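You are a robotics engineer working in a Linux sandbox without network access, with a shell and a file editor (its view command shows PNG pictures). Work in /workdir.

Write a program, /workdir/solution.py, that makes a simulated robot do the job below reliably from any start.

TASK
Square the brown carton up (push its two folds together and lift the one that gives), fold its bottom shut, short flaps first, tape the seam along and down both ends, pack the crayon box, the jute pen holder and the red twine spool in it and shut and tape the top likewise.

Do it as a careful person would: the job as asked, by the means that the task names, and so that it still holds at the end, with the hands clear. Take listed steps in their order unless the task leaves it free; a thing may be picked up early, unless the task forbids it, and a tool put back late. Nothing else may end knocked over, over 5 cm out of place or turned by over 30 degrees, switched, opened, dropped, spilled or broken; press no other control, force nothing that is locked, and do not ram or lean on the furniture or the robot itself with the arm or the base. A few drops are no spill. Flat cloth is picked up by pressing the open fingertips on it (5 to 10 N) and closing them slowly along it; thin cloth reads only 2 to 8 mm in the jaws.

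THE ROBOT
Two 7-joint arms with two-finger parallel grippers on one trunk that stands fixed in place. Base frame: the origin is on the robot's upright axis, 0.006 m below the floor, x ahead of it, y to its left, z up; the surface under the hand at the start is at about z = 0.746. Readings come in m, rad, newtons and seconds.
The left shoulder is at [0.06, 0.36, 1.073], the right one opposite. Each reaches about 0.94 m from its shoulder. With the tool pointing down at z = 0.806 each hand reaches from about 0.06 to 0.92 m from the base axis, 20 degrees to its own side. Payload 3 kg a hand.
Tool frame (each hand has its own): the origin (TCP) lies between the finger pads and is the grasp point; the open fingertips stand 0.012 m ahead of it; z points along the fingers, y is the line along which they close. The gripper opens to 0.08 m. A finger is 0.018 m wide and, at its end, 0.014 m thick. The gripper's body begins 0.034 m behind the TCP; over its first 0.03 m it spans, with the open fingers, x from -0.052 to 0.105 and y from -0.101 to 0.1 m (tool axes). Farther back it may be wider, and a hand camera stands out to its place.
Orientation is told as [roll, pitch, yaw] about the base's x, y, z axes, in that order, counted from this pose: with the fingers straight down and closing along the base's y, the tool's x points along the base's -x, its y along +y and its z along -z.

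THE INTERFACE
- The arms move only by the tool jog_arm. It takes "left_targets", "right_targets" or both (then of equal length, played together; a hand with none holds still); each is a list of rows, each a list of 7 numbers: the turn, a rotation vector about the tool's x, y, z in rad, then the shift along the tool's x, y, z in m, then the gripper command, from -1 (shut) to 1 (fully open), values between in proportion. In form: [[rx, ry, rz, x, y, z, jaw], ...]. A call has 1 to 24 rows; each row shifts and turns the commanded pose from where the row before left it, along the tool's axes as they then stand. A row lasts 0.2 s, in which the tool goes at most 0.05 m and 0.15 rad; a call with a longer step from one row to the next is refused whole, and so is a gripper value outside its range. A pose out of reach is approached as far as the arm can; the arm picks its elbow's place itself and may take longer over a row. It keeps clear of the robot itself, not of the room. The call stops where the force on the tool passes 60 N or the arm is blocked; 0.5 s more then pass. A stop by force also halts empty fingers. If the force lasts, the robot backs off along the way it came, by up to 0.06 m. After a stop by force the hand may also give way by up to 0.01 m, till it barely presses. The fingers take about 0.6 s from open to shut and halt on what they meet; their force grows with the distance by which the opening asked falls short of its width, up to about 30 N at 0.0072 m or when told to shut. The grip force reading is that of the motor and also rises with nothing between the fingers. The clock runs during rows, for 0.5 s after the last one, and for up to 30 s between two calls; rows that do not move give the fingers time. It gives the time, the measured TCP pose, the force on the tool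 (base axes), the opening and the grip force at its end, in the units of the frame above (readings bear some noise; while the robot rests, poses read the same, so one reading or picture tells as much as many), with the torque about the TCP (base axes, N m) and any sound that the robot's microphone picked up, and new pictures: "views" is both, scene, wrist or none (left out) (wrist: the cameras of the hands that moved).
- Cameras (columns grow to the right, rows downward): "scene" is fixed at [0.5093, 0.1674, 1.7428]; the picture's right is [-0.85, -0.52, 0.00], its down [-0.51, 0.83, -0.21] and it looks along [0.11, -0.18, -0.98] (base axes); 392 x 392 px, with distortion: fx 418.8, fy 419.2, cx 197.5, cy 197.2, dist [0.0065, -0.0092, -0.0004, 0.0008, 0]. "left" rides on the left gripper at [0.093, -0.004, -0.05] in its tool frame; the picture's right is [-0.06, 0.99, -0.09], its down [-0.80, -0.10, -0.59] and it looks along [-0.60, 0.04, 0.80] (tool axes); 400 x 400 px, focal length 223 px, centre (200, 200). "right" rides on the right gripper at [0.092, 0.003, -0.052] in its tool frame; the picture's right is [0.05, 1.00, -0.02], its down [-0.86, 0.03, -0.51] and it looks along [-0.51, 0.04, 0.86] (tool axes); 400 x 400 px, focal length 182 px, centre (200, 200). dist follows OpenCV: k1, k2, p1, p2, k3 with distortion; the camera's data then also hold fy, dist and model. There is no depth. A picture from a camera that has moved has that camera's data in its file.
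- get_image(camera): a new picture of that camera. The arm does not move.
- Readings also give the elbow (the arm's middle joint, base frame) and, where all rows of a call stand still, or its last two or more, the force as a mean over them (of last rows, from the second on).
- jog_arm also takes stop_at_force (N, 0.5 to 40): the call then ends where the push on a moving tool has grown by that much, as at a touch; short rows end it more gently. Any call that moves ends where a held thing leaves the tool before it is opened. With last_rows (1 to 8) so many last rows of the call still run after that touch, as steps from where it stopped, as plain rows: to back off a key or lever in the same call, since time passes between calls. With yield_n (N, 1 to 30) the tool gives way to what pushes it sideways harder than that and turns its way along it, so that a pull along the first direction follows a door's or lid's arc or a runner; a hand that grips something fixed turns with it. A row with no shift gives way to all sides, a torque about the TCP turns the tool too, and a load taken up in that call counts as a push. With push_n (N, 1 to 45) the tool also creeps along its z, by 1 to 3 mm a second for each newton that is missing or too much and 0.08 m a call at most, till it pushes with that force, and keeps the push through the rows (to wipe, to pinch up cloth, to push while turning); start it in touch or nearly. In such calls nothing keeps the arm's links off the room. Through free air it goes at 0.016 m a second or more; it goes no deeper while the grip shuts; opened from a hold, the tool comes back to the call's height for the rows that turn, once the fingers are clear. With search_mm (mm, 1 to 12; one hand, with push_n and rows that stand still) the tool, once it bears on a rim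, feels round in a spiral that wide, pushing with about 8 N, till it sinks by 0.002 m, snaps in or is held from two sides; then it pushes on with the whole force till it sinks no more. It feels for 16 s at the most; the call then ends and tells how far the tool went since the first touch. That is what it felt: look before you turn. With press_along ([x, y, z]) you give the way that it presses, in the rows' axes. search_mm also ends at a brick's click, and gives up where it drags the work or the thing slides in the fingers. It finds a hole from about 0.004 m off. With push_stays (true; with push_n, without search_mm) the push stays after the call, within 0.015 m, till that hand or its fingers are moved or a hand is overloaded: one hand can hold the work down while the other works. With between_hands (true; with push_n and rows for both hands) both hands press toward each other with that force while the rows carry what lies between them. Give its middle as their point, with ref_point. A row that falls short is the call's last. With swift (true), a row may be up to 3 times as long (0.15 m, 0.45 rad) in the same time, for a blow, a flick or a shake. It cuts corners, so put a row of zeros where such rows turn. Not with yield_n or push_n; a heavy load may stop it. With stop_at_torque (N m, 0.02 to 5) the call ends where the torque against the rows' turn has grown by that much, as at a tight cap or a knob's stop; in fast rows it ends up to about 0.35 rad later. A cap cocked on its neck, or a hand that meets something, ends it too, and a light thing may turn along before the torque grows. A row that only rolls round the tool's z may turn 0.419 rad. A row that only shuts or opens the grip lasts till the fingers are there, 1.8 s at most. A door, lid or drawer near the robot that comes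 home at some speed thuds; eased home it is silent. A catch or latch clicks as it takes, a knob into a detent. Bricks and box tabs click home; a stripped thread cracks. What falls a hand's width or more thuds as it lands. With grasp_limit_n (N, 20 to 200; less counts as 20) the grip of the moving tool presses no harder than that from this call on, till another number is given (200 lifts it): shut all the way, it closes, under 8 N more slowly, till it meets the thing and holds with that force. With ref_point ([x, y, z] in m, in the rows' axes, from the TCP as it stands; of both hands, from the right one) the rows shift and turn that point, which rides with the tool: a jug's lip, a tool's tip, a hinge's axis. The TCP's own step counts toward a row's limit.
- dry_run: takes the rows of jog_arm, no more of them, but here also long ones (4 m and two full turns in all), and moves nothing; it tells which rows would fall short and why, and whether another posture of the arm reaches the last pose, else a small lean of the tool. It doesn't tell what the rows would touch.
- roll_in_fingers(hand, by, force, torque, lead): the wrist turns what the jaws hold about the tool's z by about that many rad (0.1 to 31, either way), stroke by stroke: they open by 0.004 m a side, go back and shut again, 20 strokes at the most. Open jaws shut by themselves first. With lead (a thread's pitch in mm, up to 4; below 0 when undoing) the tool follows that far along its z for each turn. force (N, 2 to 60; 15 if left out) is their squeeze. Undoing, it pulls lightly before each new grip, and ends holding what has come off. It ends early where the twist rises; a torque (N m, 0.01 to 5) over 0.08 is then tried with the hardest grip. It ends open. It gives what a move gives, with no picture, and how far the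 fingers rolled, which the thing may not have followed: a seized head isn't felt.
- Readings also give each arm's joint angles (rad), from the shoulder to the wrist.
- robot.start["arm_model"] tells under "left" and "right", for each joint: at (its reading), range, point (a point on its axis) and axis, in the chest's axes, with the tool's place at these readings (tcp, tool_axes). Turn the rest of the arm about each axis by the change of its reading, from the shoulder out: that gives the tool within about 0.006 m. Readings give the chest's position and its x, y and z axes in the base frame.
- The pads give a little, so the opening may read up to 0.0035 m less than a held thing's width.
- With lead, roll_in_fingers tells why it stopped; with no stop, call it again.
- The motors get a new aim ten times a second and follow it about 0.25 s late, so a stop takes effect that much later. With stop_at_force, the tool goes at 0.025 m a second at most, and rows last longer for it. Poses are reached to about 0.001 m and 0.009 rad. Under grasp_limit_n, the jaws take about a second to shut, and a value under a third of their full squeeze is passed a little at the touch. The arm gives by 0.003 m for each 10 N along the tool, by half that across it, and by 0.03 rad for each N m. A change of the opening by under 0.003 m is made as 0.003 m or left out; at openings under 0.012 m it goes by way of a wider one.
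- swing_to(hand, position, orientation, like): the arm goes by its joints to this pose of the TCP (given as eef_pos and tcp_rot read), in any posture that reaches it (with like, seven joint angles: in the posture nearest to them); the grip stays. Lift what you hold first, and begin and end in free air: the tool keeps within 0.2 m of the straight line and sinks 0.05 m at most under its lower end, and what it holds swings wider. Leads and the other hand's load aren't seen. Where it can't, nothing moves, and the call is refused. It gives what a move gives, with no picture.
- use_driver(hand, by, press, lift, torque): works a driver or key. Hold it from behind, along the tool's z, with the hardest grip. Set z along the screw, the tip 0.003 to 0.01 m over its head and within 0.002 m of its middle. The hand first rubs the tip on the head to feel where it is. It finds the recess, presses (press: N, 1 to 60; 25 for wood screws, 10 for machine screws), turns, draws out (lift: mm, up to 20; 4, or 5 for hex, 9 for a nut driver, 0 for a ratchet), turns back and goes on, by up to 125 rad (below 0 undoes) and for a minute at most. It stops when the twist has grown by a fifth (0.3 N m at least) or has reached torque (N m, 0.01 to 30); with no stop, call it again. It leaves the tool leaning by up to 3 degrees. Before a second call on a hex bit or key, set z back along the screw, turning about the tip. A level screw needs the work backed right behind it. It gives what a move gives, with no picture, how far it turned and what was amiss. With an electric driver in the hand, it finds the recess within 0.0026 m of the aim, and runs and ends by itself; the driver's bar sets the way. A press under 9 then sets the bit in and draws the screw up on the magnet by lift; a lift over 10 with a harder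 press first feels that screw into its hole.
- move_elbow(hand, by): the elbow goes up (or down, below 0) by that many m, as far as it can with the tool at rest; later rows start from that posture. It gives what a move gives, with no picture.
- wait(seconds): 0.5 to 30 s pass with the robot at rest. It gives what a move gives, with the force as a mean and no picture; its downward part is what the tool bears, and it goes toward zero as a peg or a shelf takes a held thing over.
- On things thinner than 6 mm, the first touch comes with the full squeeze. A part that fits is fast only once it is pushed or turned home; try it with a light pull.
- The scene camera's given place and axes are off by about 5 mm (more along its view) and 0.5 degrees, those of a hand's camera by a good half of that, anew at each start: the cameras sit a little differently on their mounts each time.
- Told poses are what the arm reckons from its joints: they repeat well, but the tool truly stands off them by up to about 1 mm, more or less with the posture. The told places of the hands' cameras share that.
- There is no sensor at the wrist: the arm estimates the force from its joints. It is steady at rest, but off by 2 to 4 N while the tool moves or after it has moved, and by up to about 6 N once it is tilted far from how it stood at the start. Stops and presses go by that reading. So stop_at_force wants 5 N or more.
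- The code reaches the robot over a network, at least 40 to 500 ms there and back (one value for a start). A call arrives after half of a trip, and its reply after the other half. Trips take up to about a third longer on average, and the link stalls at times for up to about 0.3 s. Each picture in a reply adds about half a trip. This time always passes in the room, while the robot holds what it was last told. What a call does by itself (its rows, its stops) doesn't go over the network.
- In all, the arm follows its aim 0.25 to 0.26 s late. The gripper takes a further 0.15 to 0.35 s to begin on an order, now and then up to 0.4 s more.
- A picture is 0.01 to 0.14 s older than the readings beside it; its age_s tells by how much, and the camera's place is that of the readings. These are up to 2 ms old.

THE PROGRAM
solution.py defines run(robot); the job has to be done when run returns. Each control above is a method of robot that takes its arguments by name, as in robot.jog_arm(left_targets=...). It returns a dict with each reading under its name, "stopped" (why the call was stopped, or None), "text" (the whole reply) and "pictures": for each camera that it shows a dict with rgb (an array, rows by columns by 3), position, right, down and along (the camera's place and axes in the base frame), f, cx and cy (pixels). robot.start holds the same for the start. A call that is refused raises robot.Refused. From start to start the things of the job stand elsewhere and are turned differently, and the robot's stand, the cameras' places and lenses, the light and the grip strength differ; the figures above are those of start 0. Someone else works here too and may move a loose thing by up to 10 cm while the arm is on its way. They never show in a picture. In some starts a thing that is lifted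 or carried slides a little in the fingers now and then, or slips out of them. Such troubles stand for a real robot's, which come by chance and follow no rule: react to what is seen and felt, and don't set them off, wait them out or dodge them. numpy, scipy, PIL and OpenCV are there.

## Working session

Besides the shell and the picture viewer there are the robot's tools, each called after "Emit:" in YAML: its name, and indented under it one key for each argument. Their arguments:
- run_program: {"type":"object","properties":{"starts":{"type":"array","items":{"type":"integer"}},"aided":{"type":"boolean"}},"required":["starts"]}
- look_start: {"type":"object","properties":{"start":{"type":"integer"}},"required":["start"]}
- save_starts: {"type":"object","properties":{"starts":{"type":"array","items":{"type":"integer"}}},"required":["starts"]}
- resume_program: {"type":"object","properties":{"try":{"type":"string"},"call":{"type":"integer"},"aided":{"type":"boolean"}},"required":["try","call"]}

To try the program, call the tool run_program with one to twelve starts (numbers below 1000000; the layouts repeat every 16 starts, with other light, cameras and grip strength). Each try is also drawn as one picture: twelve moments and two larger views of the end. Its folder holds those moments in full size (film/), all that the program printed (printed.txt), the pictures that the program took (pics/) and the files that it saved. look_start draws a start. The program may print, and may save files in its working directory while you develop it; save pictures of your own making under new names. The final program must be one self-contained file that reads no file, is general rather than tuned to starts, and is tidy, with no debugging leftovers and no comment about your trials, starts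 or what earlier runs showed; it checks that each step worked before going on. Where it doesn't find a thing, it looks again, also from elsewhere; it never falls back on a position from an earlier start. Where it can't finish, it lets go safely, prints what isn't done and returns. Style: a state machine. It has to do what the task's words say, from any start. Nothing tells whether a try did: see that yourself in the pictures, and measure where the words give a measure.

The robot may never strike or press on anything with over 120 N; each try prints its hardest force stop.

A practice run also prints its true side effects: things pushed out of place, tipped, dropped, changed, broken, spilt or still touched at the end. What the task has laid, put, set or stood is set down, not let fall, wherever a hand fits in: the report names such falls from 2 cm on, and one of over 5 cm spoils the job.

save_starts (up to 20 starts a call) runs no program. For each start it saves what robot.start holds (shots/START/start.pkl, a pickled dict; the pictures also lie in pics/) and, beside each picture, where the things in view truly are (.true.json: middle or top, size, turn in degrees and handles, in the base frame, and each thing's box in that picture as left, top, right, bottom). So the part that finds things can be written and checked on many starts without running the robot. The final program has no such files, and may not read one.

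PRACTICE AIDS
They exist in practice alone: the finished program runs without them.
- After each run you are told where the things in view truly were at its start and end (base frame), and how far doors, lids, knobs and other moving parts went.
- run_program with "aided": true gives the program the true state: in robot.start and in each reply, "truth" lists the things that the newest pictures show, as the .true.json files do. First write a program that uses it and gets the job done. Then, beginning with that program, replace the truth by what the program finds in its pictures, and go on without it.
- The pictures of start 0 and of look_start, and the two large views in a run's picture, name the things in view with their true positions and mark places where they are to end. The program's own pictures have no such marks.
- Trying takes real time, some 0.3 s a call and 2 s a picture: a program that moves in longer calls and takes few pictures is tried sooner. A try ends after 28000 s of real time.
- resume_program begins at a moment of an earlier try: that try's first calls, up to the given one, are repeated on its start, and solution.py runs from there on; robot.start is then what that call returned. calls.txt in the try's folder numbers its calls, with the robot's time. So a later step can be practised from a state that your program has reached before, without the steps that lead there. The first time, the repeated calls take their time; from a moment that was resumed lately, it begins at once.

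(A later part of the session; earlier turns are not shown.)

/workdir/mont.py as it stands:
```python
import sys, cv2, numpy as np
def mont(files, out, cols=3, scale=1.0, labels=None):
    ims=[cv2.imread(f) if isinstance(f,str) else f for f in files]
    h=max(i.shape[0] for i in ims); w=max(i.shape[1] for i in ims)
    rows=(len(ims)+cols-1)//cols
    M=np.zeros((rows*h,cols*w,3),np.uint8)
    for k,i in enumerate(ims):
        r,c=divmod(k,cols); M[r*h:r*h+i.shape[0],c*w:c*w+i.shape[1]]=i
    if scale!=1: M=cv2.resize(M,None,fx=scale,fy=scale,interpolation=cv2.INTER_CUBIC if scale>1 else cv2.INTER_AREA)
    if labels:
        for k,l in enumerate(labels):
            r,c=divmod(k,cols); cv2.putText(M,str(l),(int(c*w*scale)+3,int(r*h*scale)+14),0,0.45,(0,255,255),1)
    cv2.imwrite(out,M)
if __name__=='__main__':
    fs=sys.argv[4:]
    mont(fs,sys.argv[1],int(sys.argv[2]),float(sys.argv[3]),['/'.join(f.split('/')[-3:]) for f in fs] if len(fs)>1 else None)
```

View /workdir/v/a.png

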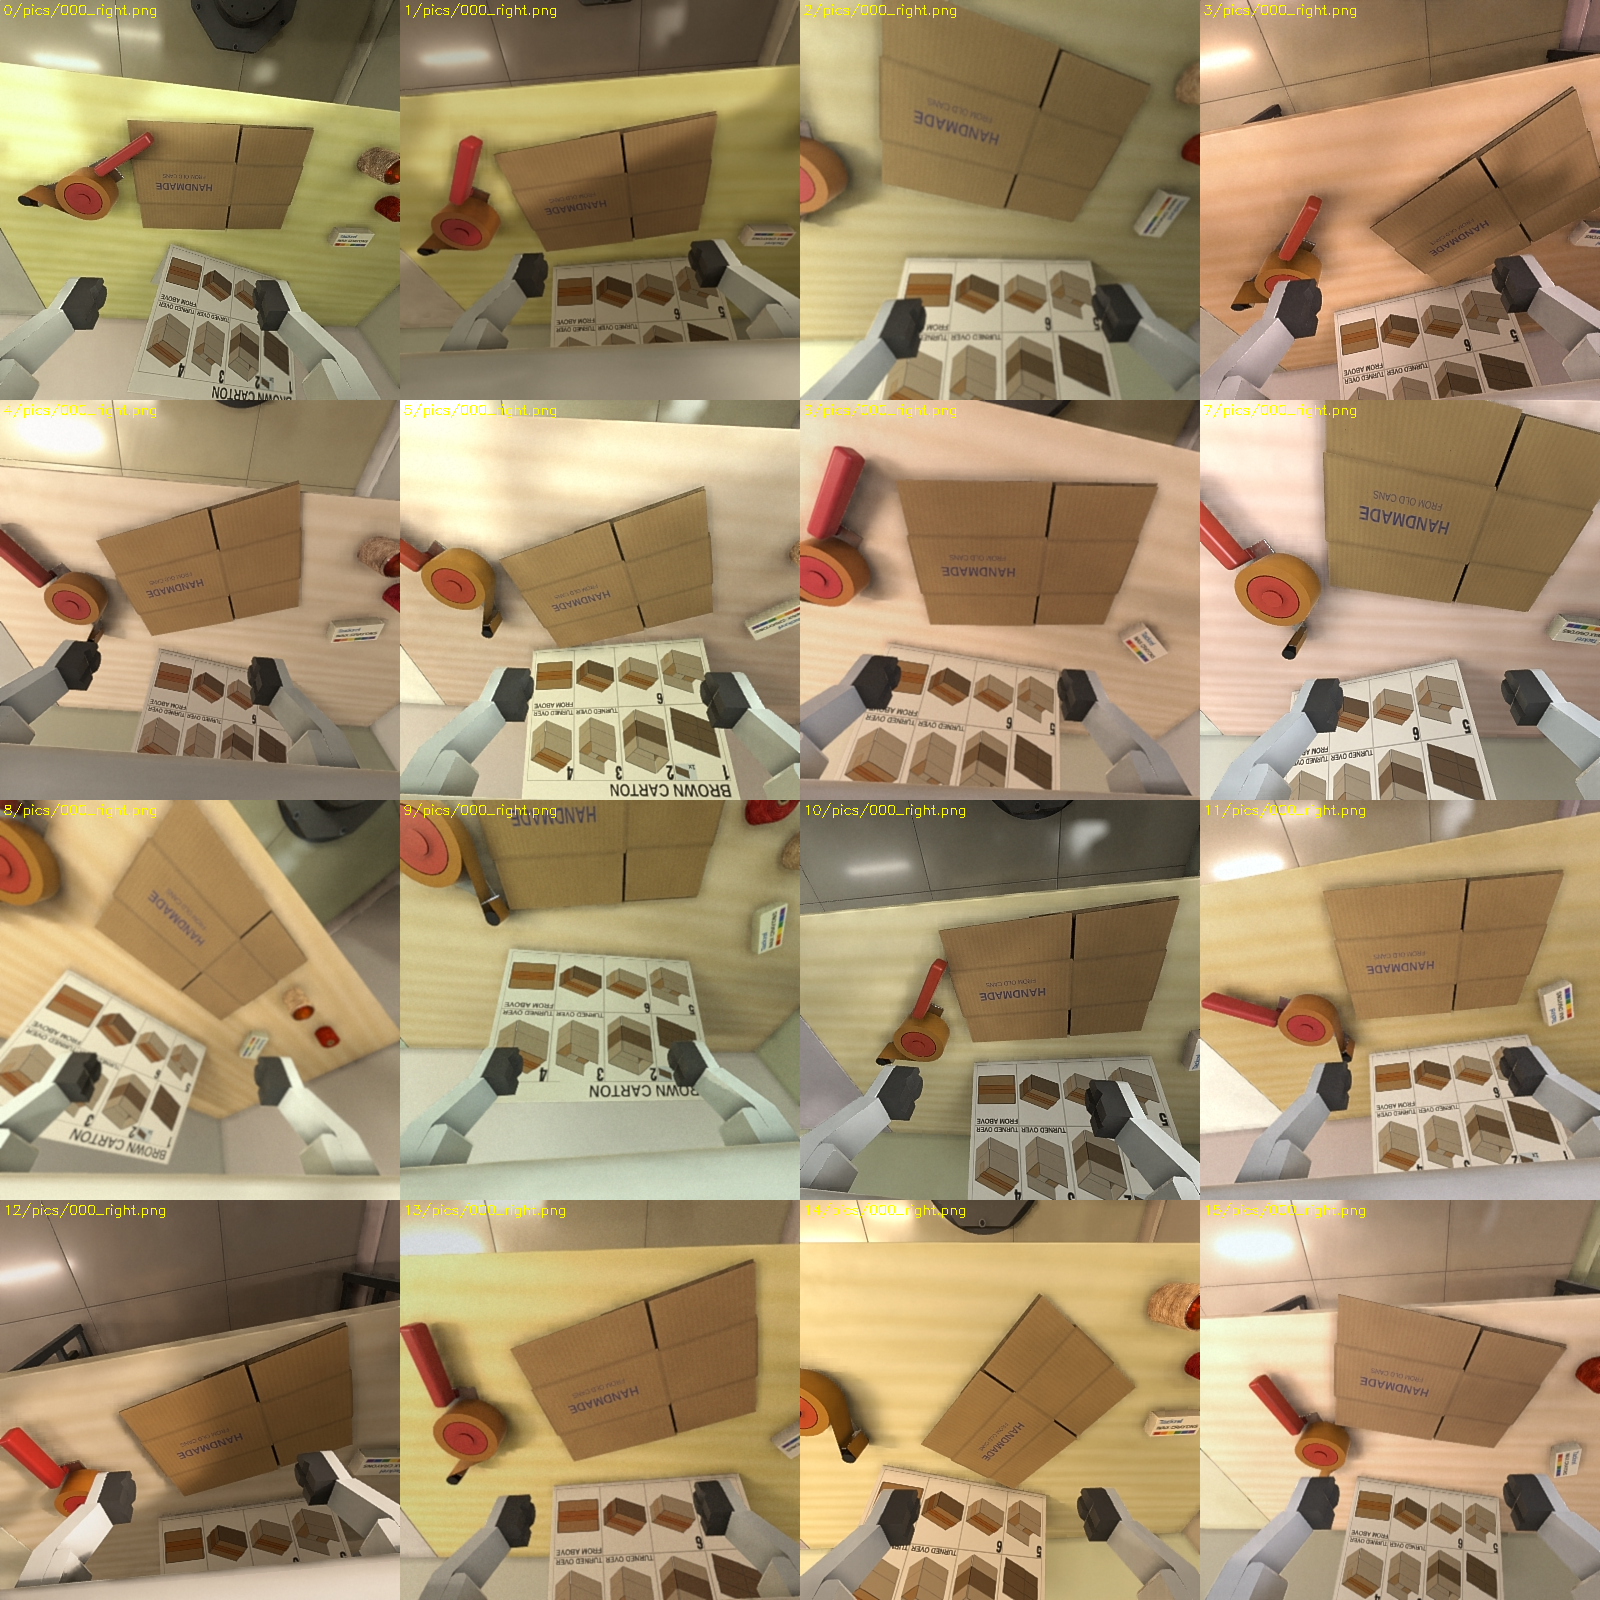

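View /workdir/v/b.png

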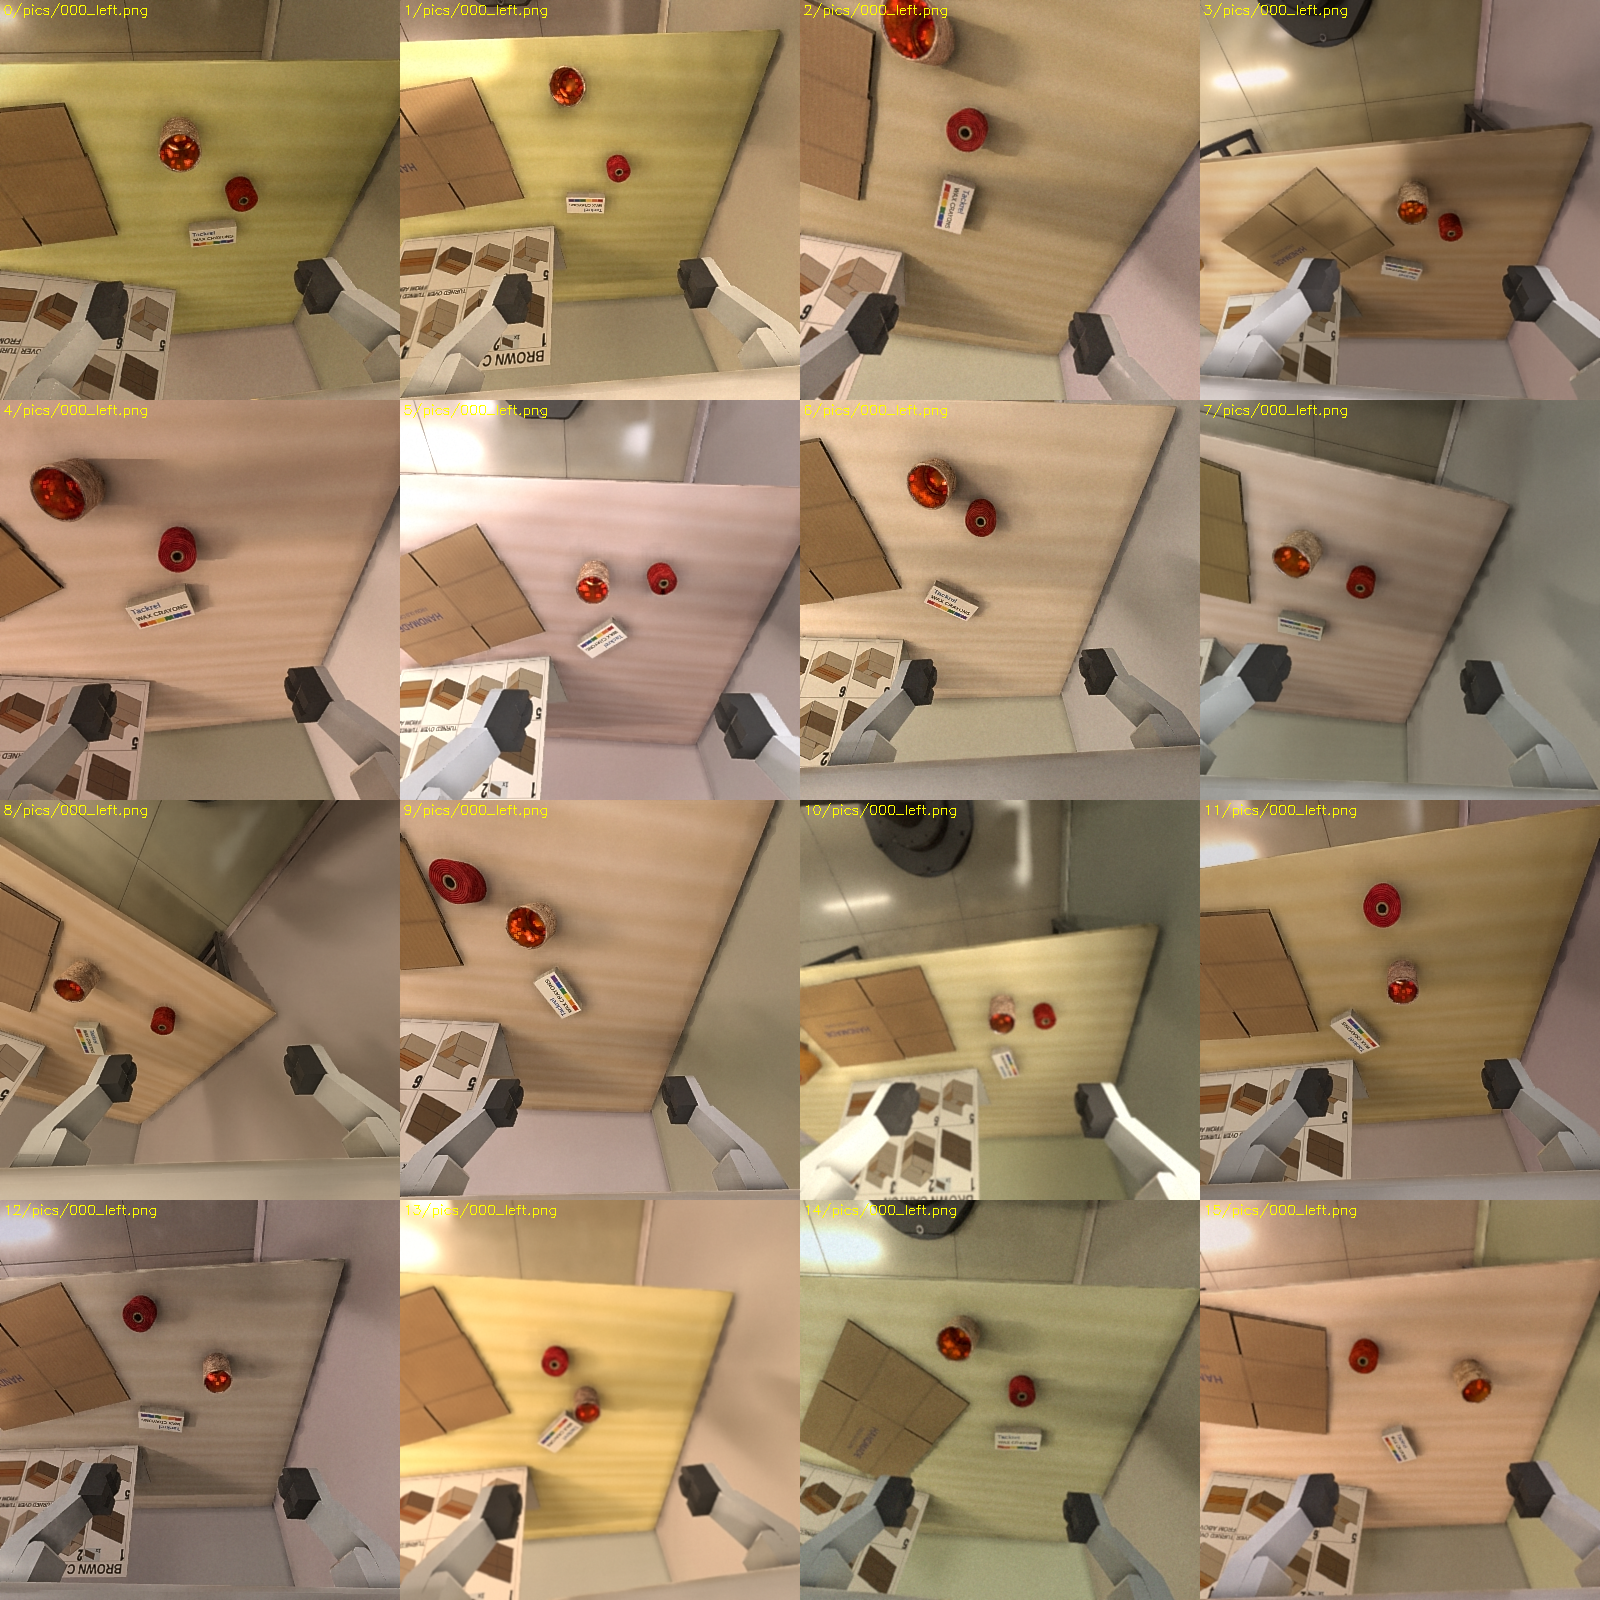

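```bash
cd /workdir && cat > lib0.py <<'E'
import numpy as np, cv2, pickle, time
from scipy.spatial.transform import Rotation as Rot
np.set_printoptions(precision=4, suppress=True, linewidth=160)
R0 = np.diag([-1., 1., -1.])
Z = np.array([0., 0., 1.])
A = lambda *a: np.array(a, float)
def unit(v): v=np.asarray(v,float); return v/np.linalg.norm(v)
def rot(axis, deg): return Rot.from_rotvec(unit(axis)*np.radians(deg)).as_matrix()
def frame(z, x):
    z=unit(z); x=np.asarray(x,float); x=unit(x-z*(x@z)); return np.column_stack([x,np.cross(z,x),z])
class Bot:
    def __init__(s, robot):
        s.r=robot; s.last=robot.start
        s.cmd={}; s.jaw={}
        for h in ('left','right'):
            s.cmd[h]=s.pose(h)
            g=s.last[h+'_finger_gap']
            s.jaw[h]=-1. if s.last[h+'_grasp_force']>15 else float(np.clip(g/0.04-1,-1,1))
        s.cam={}
        for h in ('left','right'):
            c=s.last.get('pictures',{}).get(h)
            if c is not None: s.setcam(h,c)
    def setcam(s,h,c):
        p,R=s.pose(h); s.cam[h]=(R.T@(np.array(c['position'])-p), R.T@np.column_stack([c['right'],c['down'],c['along']]))
    def pose(s,h):
        return np.array(s.last[h+'_eef_pos']), Rot.from_euler('xyz',s.last[h+'_tcp_rot']).as_matrix()@R0
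    def force(s,h): return np.array(s.last[h+'_wrist_force'])
    def sync(s,hs=('left','right')):
        for h in hs: s.cmd[h]=s.pose(h)
    def show(s,tag=''):
        L=s.last
        o=f"[{tag}] t={L['t']:.1f} stop={L['stopped']}"
        for h in ('left','right'):
            p,R=s.pose(h)
            o+=f"\n   {h[0]} p={p} err={(p-s.cmd[h][0])*1000} rerr={np.degrees(Rot.from_matrix(R@s.cmd[h][1].T).as_rotvec()).round(1)} F={L[h+'_wrist_force']} T={L[h+'_wrist_torque']} gap={L[h+'_finger_gap']} g={L[h+'_grasp_force']} q={np.round(L[h+'_joint angles'],2)}"
        ex=[l for l in L['text'].split('\n') if not l.startswith(('left_','right_','t:','chest'))]
        print(o, ex if ex else '')
    def path(s, left=None, right=None, step=0.04, turn=0.14, tag=None, **kw):
        """left/right: list of (p,R[,gap]) waypoints"""
        W={h:w for h,w in (('left',left),('right',right)) if w}
        n=max(len(w) for w in W.values())
        rows={h:[] for h in W}; poses={h:[] for h in W}; cur={h:s.cmd[h] for h in W}; jaw=dict(s.jaw)
        for i in range(n):
            seg={}; m=1
            for h,w in W.items():
                t=w[min(i,len(w)-1)]
                p=cur[h][0] if t[0] is None else np.array(t[0],float); R=cur[h][1] if t[1] is None else t[1]
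                if len(t)>2 and t[2] is not None: jaw[h]=float(np.clip(t[2]/0.04-1,-1,1))
                rv=Rot.from_matrix(cur[h][1].T@R).as_rotvec()
                seg[h]=(cur[h][0],cur[h][1],p-cur[h][0],rv)
                m=max(m,int(np.ceil(np.linalg.norm(p-cur[h][0])/step-1e-6)),int(np.ceil(np.linalg.norm(rv)/turn-1e-6)))
            for h,(p0,R0_,dp,rv) in seg.items():
                for k in range(1,m+1):
                    p=p0+dp*k/m; R=R0_@Rot.from_rotvec(rv*k/m).as_matrix()
                    rows[h].append([*map(float,rv/m),*map(float,cur[h][1].T@(p-cur[h][0])),jaw[h]])
                    cur[h]=(p,R); poses[h].append((p,R,jaw[h]))
        N=len(next(iter(rows.values())))
        for a in range(0,N,24):
            s.last=s.r.jog_arm(**{h+'_targets':rows[h][a:a+24] for h in W},**kw)
            for h in W:
                p,R,j=poses[h][min(a+24,N)-1]; s.cmd[h]=(p,R); s.jaw[h]=j
            if s.last['stopped']:
                s.show(tag or 'STOP'); s.sync(W); return s.last
        if tag: s.show(tag)
        if 'push_n' in kw or 'yield_n' in kw: s.sync(W)
        return s.last
    def go(s,h,p=None,R=None,gap=None,**kw): return s.path(**{h:[(p,R,gap)]},**kw)
    def grip(s,h,gap,**kw): return s.path(**{h:[(None,None,gap)]*3},**kw)
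    def pic(s,c,name=None):
        r=s.r.get_image(camera=c); P=r['pictures'][c]
        if name:
            cv2.imwrite(name+'.png',P['rgb'][:,:,::-1]); pickle.dump((P,r.get('truth')),open(name+'.pkl','wb'))
        s.truth=r.get('truth')
        if c!='scene' and c not in s.cam: s.setcam(c,P)
        return P
    def campose(s,h,eye,at,down):
        """tool pose that puts the camera at eye, looking at `at`"""
        cp,cR=s.cam[h]; z=unit(np.array(at)-eye); d=np.array(down,float); d=unit(d-z*(d@z))
        R=np.column_stack([np.cross(d,z),d,z])@cR.T
        U,_,Vt=np.linalg.svd(R); R=U@Vt
        return np.array(eye)-R@cp,R
E
cat > e1.py <<'E'
def run(robot):
    b=Bot(robot)
    print([k for k in dir(robot) if not k.startswith('_')])
    print(robot.start.get('truth'))
    g=A(0.6,-0.41,0.775)
    def look(h,eye,at,down,name):
        p,R=b.campose(h,np.array(eye),at,down); b.go(h,p,R,tag=name); b.pic(h,name)
    look('right',g+A(0,0,0.25),g,(1,0,0),'g0')
    print(b.last['text'], list(b.last.keys()))
    look('right',A(0.65,-0.5,0.92),A(0.65,-0.5,0.77),(1,0,0),'g1')
    look('right',A(0.55,-0.39,0.92),A(0.55,-0.39,0.77),(1,0,0),'g2')
    look('right',A(0.47,-0.53,0.92),A(0.6,-0.44,0.77),(0,0,-1)*np.array(-1),'g3')
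    b.go('right',A(0.5,-0.2,1.05),R0)
    look('right',A(0.65,-0.1,1.02),A(0.88,-0.07,0.87),(0,0,1),'l0')
    b.pic('scene','s0')
E
cat lib0.py e1.py > solution.py
```

```text
(no output)
```

Emit:
run_program:
  starts: [0]
  aided: true

```text
start 0: the program ran to its end; ended at 13 s after 12 calls; force stops 0; side effects: none; picture: runs/002_start0/film.png
truly, at the start (base frame, m): brown carton middle [0.586, -0.062, 0.749], turned -90.0 degrees; crayon box middle [0.729, 0.243, 0.759], turned 90.0 degrees; brown carton inside top [0.539, -0.062, 0.826], turned -90.0 degrees; jute pen holder middle [0.517, 0.197, 0.781], turned 66.0 degrees; red twine spool middle [0.627, 0.295, 0.768], turned -64.0 degrees; brown carton back bottom flap middle [0.496, -0.212, 0.757], turned to 0.2 degrees (shut 90.0, open 0.0); brown carton back wall middle [0.587, -0.212, 0.757], turned to 178.0 degrees (shut 90.0, open 0.0); brown carton front bottom flap middle [0.495, -0.062, 0.749], turned to 0.0 degrees (shut 90.0, open 0.0); brown carton left bottom flap middle [0.499, -0.027, 0.755], turned to 0.0 degrees (shut 90.0, open 0.0); brown carton back top flap middle [0.679, -0.211, 0.757], turned to 0.0 degrees (shut 90.0, open 0.0); brown carton left wall middle [0.586, -0.027, 0.755], turned to 2.0 degrees (shut 90.0, open 0.0); red tape gun middle [0.582, -0.392, 0.775], turned -57.0 degrees; brown carton front top flap middle [0.678, -0.061, 0.749], turned to 0.0 degrees (shut 90.0, open 0.0); brown carton left top flap middle [0.673, -0.026, 0.755], turned to 0.0 degrees (shut 90.0, open 0.0)
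truly, at the end (base frame, m): brown carton middle [0.586, -0.062, 0.749], turned -90.0 degrees; crayon box middle [0.729, 0.243, 0.759], turned 90.0 degrees; brown carton inside top [0.539, -0.062, 0.826], turned -90.0 degrees; jute pen holder middle [0.517, 0.197, 0.781], turned 66.0 degrees; red twine spool middle [0.627, 0.295, 0.768], turned -64.0 degrees; carton leaflet middle [0.947, -0.091, 0.879], turned -113.0 degrees; brown carton front top flap middle [0.678, -0.061, 0.749], turned to 0.0 degrees (shut 90.0, open 0.0); brown carton left top flap middle [0.673, -0.026, 0.755], turned to 0.0 degrees (shut 90.0, open 0.0); brown carton back top flap middle [0.679, -0.211, 0.757], turned to 0.0 degrees (shut 90.0, open 0.0); brown carton left wall middle [0.586, -0.027, 0.755], turned to 2.0 degrees (shut 90.0, open 0.0); brown carton back wall middle [0.587, -0.212, 0.757], turned to 178.0 degrees (shut 90.0, open 0.0); brown carton left bottom flap middle [0.499, -0.027, 0.755], turned to 0.0 degrees (shut 90.0, open 0.0); brown carton front bottom flap middle [0.495, -0.062, 0.749], turned to 0.0 degrees (shut 90.0, open 0.0); brown carton back bottom flap middle [0.496, -0.212, 0.757], turned to 0.2 degrees (shut 90.0, open 0.0); red tape gun middle [0.582, -0.392, 0.775], turned -57.0 degrees
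truly, parts that move: brown carton back bottom flap turns from 90 (shut) to 0 (open) degrees: 0.2 at the start, 0.2 to 0.2 on the way, 0.2 at the end; brown carton back wall turns from 90 (shut) to 0 (open) degrees: 178 at the start, 178 to 178 on the way, 178 at the end; brown carton front bottom flap turns from 90 (shut) to 0 (open) degrees: 0 at the start, 0 to 0 on the way, 0 at the end; brown carton left bottom flap turns from 90 (shut) to 0 (open) degrees: 0 at the start, 0 to 0 on the way, 0 at the end; brown carton back top flap turns from 90 (shut) to 0 (open) degrees: 0 at the start, 0 to 0 on the way, 0 at the end; brown carton left wall turns from 90 (shut) to 0 (open) degrees: 2 at the start, 2 to 2 on the way, 2 at the end; brown carton front top flap turns from 90 (shut) to 0 (open) degrees: 0 at the start, 0 to 0 on the way, 0 at the end; brown carton left top flap turns from 90 (shut) to 0 (open) degrees: 0 at the start, 0 to 0 on the way, 0 at the end
3, 0.623, -0.07, 1.484, -0.023, 1.56, -0.045]
right_elbow: [0.3111, -0.3721, 1.282]
right joints allow a turn about the tool's z of: [2.269, -3.84]
chest position: [-0.0002, 0.0004, 1.0731]
chest axes: [[1.0, 0.0, 0.0003], [0.0, 1.0, -0.0003], [-0.0003, 0.0003, 1.0]] ['stopped', 'text', 't', 'left_eef_pos', 'left_tcp_rot', 'left_wrist_force', 'left_wrist_torque', 'left_finger_gap', 'left_grasp_force', 'left_joint angles', 'left_elbow', 'right_eef_pos', 'right_tcp_rot', 'right_wrist_force', 'right_wrist_torque', 'right_finger_gap', 'right_grasp_force', 'right_joint angles', 'right_elbow', "right joints allow a turn about the tool's z of", 'chest position', 'chest axes', 'truth', 'pictures']
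[g1] t=3.6 stop=None
   l p=[0.4808 0.2117 1.0404] err=[-0.2  0.1  0. ] rerr=[-0.1 -0.   0. ] F=[-0.6, 0.7, -0.2] T=[0.17, -0.27, 0.18] gap=0.08 g=0.0 q=[ 0.17 -0.27  0.17  2.45  0.06  0.96  0.3 ]
   r p=[ 0.7032 -0.5081  0.8299] err=[-0.0666 -0.3078  0.5769] rerr=[-0.  -0.1 -0.1] F=[-1.5, 3.8, -1.1] T=[-0.51, -0.25, 0.07] gap=0.08 g=0.1 q=[-0.13  1.01 -0.1   1.08 -0.04  1.57 -0.16] ["right joints allow a turn about the tool's z of: [2.443, -3.665]"]
[g2] t=5.3 stop=None
   l p=[0.4809 0.2117 1.0404] err=[-0.1  0.1  0. ] rerr=[0. 0. 0.] F=[-0.3, 0.8, -0.4] T=[0.07, -0.15, 0.13] gap=0.08 g=0.1 q=[ 0.17 -0.27  0.17  2.44  0.06  0.96  0.3 ]
   r p=[ 0.6022 -0.3981  0.8296] err=[-1.0666 -0.3078  0.2769] rerr=[-0.1 -0.2  0. ] F=[0.6, 2.1, -0.8] T=[-0.33, -0.12, 0.07] gap=0.08 g=0.1 q=[-0.    0.63 -0.06  1.78 -0.02  1.26 -0.01] ["right joints allow a turn about the tool's z of: [2.618, -4.189]"]
[g3] t=7.5 stop=None
   l p=[0.4811 0.2116 1.0403] err=[ 0.1  0.  -0.1] rerr=[0. 0. 0.] F=[0.1, 1.0, 0.4] T=[-0.17, -0.18, -0.04] gap=0.08 g=0.2 q=[ 0.17 -0.27  0.17  2.44  0.06  0.96  0.3 ]
   r p=[ 0.5582 -0.4778  0.8969] err=[-0.4645  0.2942  0.6645] rerr=[ 0.1 -0.3  0. ] F=[2.7, 1.6, -2.2] T=[-0.02, 0.09, -0.12] gap=0.08 g=0.1 q=[-0.38  0.14  0.15  2.47  0.5   0.37 -1.25] ["right joints allow a turn about the tool's z of: [3.316, -2.443]"]
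[l0] t=12.8 stop=None
   l p=[0.481  0.2124 1.0404] err=[0.  0.8 0. ] rerr=[-0.1 -0.   0.1] F=[-0.6, 1.5, 0.6] T=[-0.21, 0.0, 0.13] gap=0.08 g=0.0 q=[ 0.17 -0.27  0.17  2.45  0.06  0.96  0.3 ]
   r p=[ 0.7547 -0.0942  1.0166] err=[-0.4932 -0.0627  1.1124] rerr=[ 0.1  0.1 -0.1] F=[0.1, 2.0, -1.0] T=[-0.2, -0.22, -0.17] gap=0.08 g=0.1 q=[ 0.02  0.5   0.4   1.7  -0.56  0.59  0.67] ["right joints allow a turn about the tool's z of: [2.269, -4.538]"]
```

```bash
cd /workdir; ls -R runs/002_start0; cat runs/002_start0/calls.txt | cut -c1-200; R=runs/002_start0; python3 mont.py v/a.png 2 2 $R/g[0-3].png; python3 mont.py v/b.png 1 3 $R/l0.png
```

```text
runs/002_start0:
calls.txt
film
film.png
g0.pkl
g0.png
g1.pkl
g1.png
g2.pkl
g2.png
g3.pkl
g3.png
l0.pkl
l0.png
pics
printed.txt
s0.pkl
s0.png
solution.py

runs/002_start0/film:
00_0s.png
01_0s.png
02_5s.png
03_5s.png
04_5s.png
05_11s.png
06_11s.png
07_13s.png
08_13s.png
09_13s.png
10_13s.png
11_13s.png

runs/002_start0/pics:
000_left.json
000_left.png
000_right.json
000_right.png
000_scene.json
000_scene.png
002_right.json
002_right.png
004_right.json
004_right.png
007_right.json
007_right.png
009_right.json
009_right.png
013_right.json
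013_right.png
014_scene.json
014_scene.png
1 2.2 s jog_arm
2 2.2 s get_image
3 3.6 s jog_arm
4 3.7 s get_image
5 5.3 s jog_arm
6 5.3 s get_image
7 7.5 s jog_arm
8 7.6 s get_image
9 10.8 s jog_arm
10 12.8 s jog_arm
11 13.0 s get_image
12 13.1 s get_image
```

View /workdir/v/a.png

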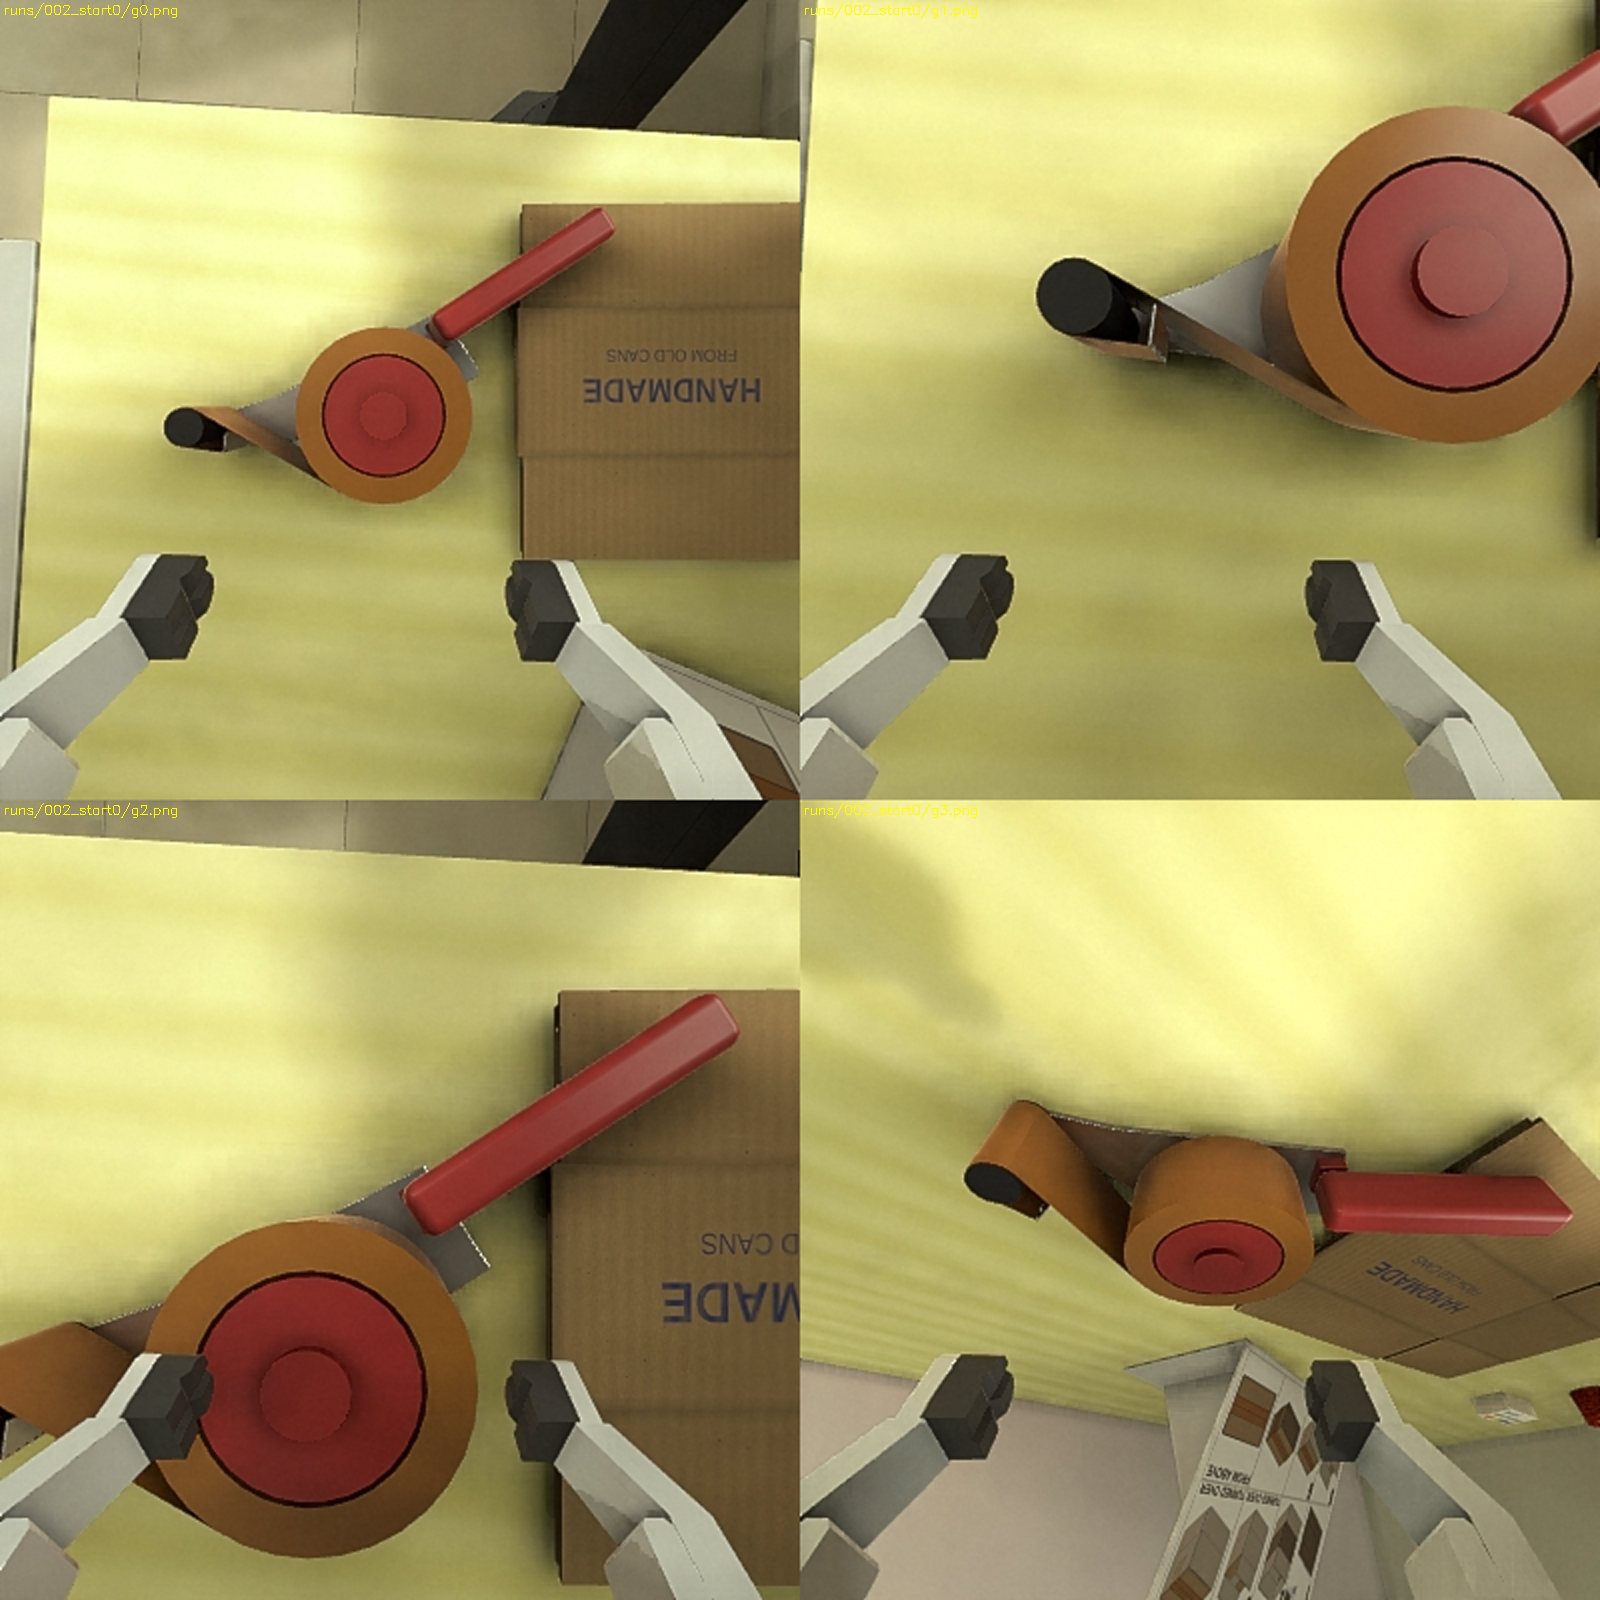

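View /workdir/v/b.png

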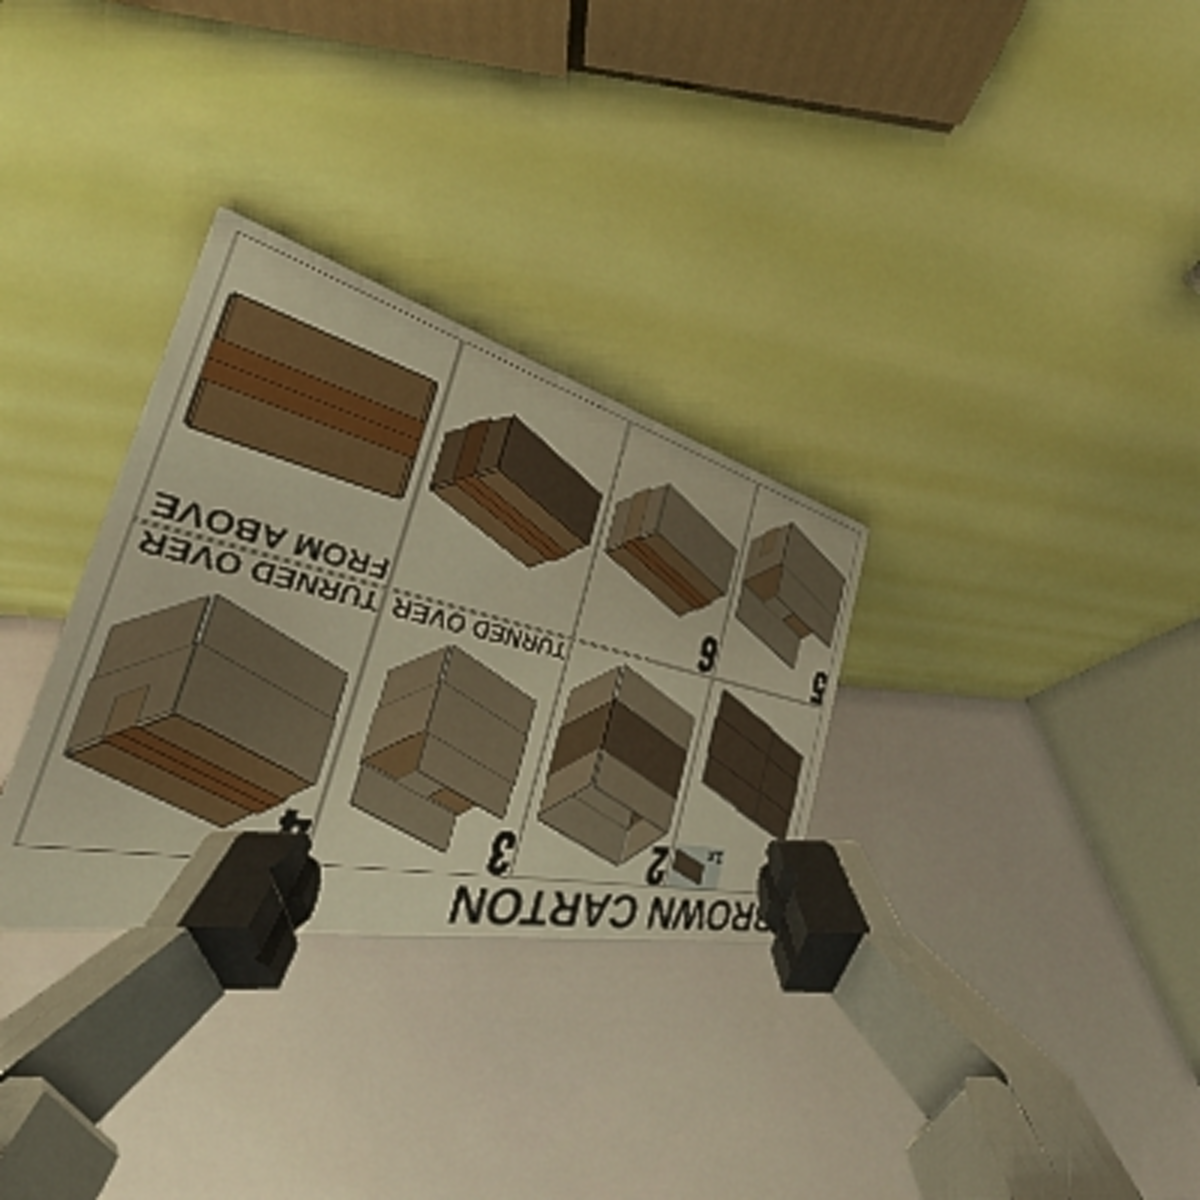

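```bash
cd /workdir && cat > e1.py <<'E'
def run(robot):
    b=Bot(robot)
    def look(h,eye,at,down,name):
        p,R=b.campose(h,np.array(eye),at,down); b.go(h,p,R); b.pic(h,name); pickle.dump((b.pose('left'),b.pose('right')),open(name+'_pose.pkl','wb'))
    b.go('left',A(0.55,0.15,1.0),R0)
    b.go('right',A(0.5,-0.2,1.05),rot(Z,90)@R0)
    look('right',A(0.55,-0.2,1.06),A(0.55,0.15,1.06),(0,0,1),'h0')
    b.go('left',None,rot(Z,-45)@R0,0.0);b.pic('right','h1')
    b.go('left',None,rot(Z,-90)@R0);b.pic('right','h2')
    b.go('left',A(0.55,0.05,1.04),rot(Z,-90)@R0);b.pic('right','h3');pickle.dump((b.pose('left'),b.pose('right')),open('h3_pose.pkl','wb'))
    b.show()
E
cat lib0.py e1.py > solution.py
```

```text
(no output)
```

Emit:
run_program:
  starts: [1]

```text
start 1: the program ran to its end; ended at 14 s after 10 calls; force stops 0; side effects: none; picture: runs/003_start1/film.png
truly, at the start (base frame, m): brown carton middle [0.614, 0.016, 0.749], turned -86.0 degrees; crayon box middle [0.757, 0.284, 0.76], turned -97.0 degrees; brown carton inside top [0.567, 0.013, 0.825], turned -86.0 degrees; jute pen holder middle [0.503, 0.285, 0.783], turned 88.0 degrees; red twine spool middle [0.667, 0.366, 0.768], turned -141.0 degrees; brown carton back bottom flap middle [0.534, -0.14, 0.758], turned to 0.0 degrees (shut 90.0, open 0.0); brown carton front bottom flap middle [0.523, 0.01, 0.749], turned to 0.0 degrees (shut 90.0, open 0.0); brown carton left bottom flap middle [0.524, 0.045, 0.755], turned to 0.0 degrees (shut 90.0, open 0.0); brown carton right bottom flap middle [0.54, -0.174, 0.751], turned to -0.0 degrees (shut 90.0, open 0.0); brown carton back wall middle [0.625, -0.133, 0.758], turned to 178.0 degrees (shut 90.0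, open 0.0); brown carton left wall middle [0.611, 0.051, 0.755], turned to 2.0 degrees (shut 90.0, open 0.0); brown carton right wall middle [0.627, -0.168, 0.751], turned to 2.0 degrees (shut 90.0, open 0.0); brown carton back top flap middle [0.716, -0.127, 0.758], turned to 0.0 degrees (shut 90.0, open 0.0); brown carton front top flap middle [0.705, 0.023, 0.749], turned to 0.0 degrees (shut 90.0, open 0.0); brown carton left top flap middle [0.699, 0.058, 0.755], turned to 0.0 degrees (shut 90.0, open 0.0); brown carton right top flap middle [0.714, -0.162, 0.751], turned to -0.0 degrees (shut 90.0, open 0.0)
truly, at the end (base frame, m): brown carton middle [0.614, 0.016, 0.749], turned -86.0 degrees; crayon box middle [0.757, 0.284, 0.76], turned -97.0 degrees; brown carton inside top [0.567, 0.013, 0.825], turned -86.0 degrees; jute pen holder middle [0.503, 0.285, 0.783], turned 88.0 degrees; red twine spool middle [0.667, 0.366, 0.768], turned -141.0 degrees; brown carton left bottom flap middle [0.524, 0.045, 0.755], turned to 0.0 degrees (shut 90.0, open 0.0); brown carton left wall middle [0.611, 0.051, 0.755], turned to 2.0 degrees (shut 90.0, open 0.0); brown carton front bottom flap middle [0.523, 0.01, 0.749], turned to 0.0 degrees (shut 90.0, open 0.0); brown carton left top flap middle [0.699, 0.058, 0.755], turned to 0.0 degrees (shut 90.0, open 0.0); brown carton front top flap middle [0.705, 0.023, 0.749], turned to 0.0 degrees (shut 90.0, open 0.0); brown carton back bottom flap middle [0.534, -0.14, 0.758], turned to 0.0 degrees (shut 90.0, open 0.0); brown carton back wall middle [0.625, -0.133, 0.758], turned to 178.0 degrees (shut 90.0, open 0.0); brown carton right bottom flap middle [0.54, -0.174, 0.751], turned to -0.0 degrees (shut 90.0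, open 0.0); brown carton right wall middle [0.627, -0.168, 0.751], turned to 2.0 degrees (shut 90.0, open 0.0); brown carton back top flap middle [0.716, -0.127, 0.758], turned to 0.0 degrees (shut 90.0, open 0.0); brown carton right top flap middle [0.714, -0.162, 0.751], turned to -0.0 degrees (shut 90.0, open 0.0)
truly, parts that move: brown carton back bottom flap turns from 90 (shut) to 0 (open) degrees: 0 at the start, 0 to 0 on the way, 0 at the end; brown carton front bottom flap turns from 90 (shut) to 0 (open) degrees: 0 at the start, 0 to 0 on the way, 0 at the end; brown carton left bottom flap turns from 90 (shut) to 0 (open) degrees: 0 at the start, 0 to 0 on the way, 0 at the end; brown carton right bottom flap turns from 90 (shut) to 0 (open) degrees: -0 at the start, -0 to -0 on the way, -0 at the end; brown carton back wall turns from 90 (shut) to 0 (open) degrees: 178 at the start, 178 to 178 on the way, 178 at the end; brown carton left wall turns from 90 (shut) to 0 (open) degrees: 2 at the start, 2 to 2 on the way, 2 at the end; brown carton right wall turns from 90 (shut) to 0 (open) degrees: 2 at the start, 2 to 2 on the way, 2 at the end; brown carton back top flap turns from 90 (shut) to 0 (open) degrees: 0 at the start, 0 to 0 on the way, 0 at the end
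[] t=13.4 stop=None
   l p=[0.5499 0.05   1.0393] err=[-0.1  0.  -0.7] rerr=[0.2 0.2 0.2] F=[1.0, -0.2, -1.0] T=[0.16, 0.01, 0.21] gap=0.0 g=26.4 q=[ 0.24  0.13  0.34  1.99 -0.05  1.03 -0.96]
   r p=[ 0.5428 -0.1069  1.0995] err=[-0.0028  0.5593  1.0528] rerr=[-0.3 -0.   0.2] F=[0.6, -1.1, -2.5] T=[0.4, -0.1, -0.02] gap=0.0801 g=0.0 q=[ 0.64 -0.1  -0.37  2.26  1.08  1.03 -2.05] ["left joints allow a turn about the tool's z of: [2.618, -2.967]"]
```

```bash
cd /workdir; R=$(ls -d runs/*|tail -1); python3 mont.py v/a.png 2 2 $R/h[0-3].png
```

```text
(no output)
```

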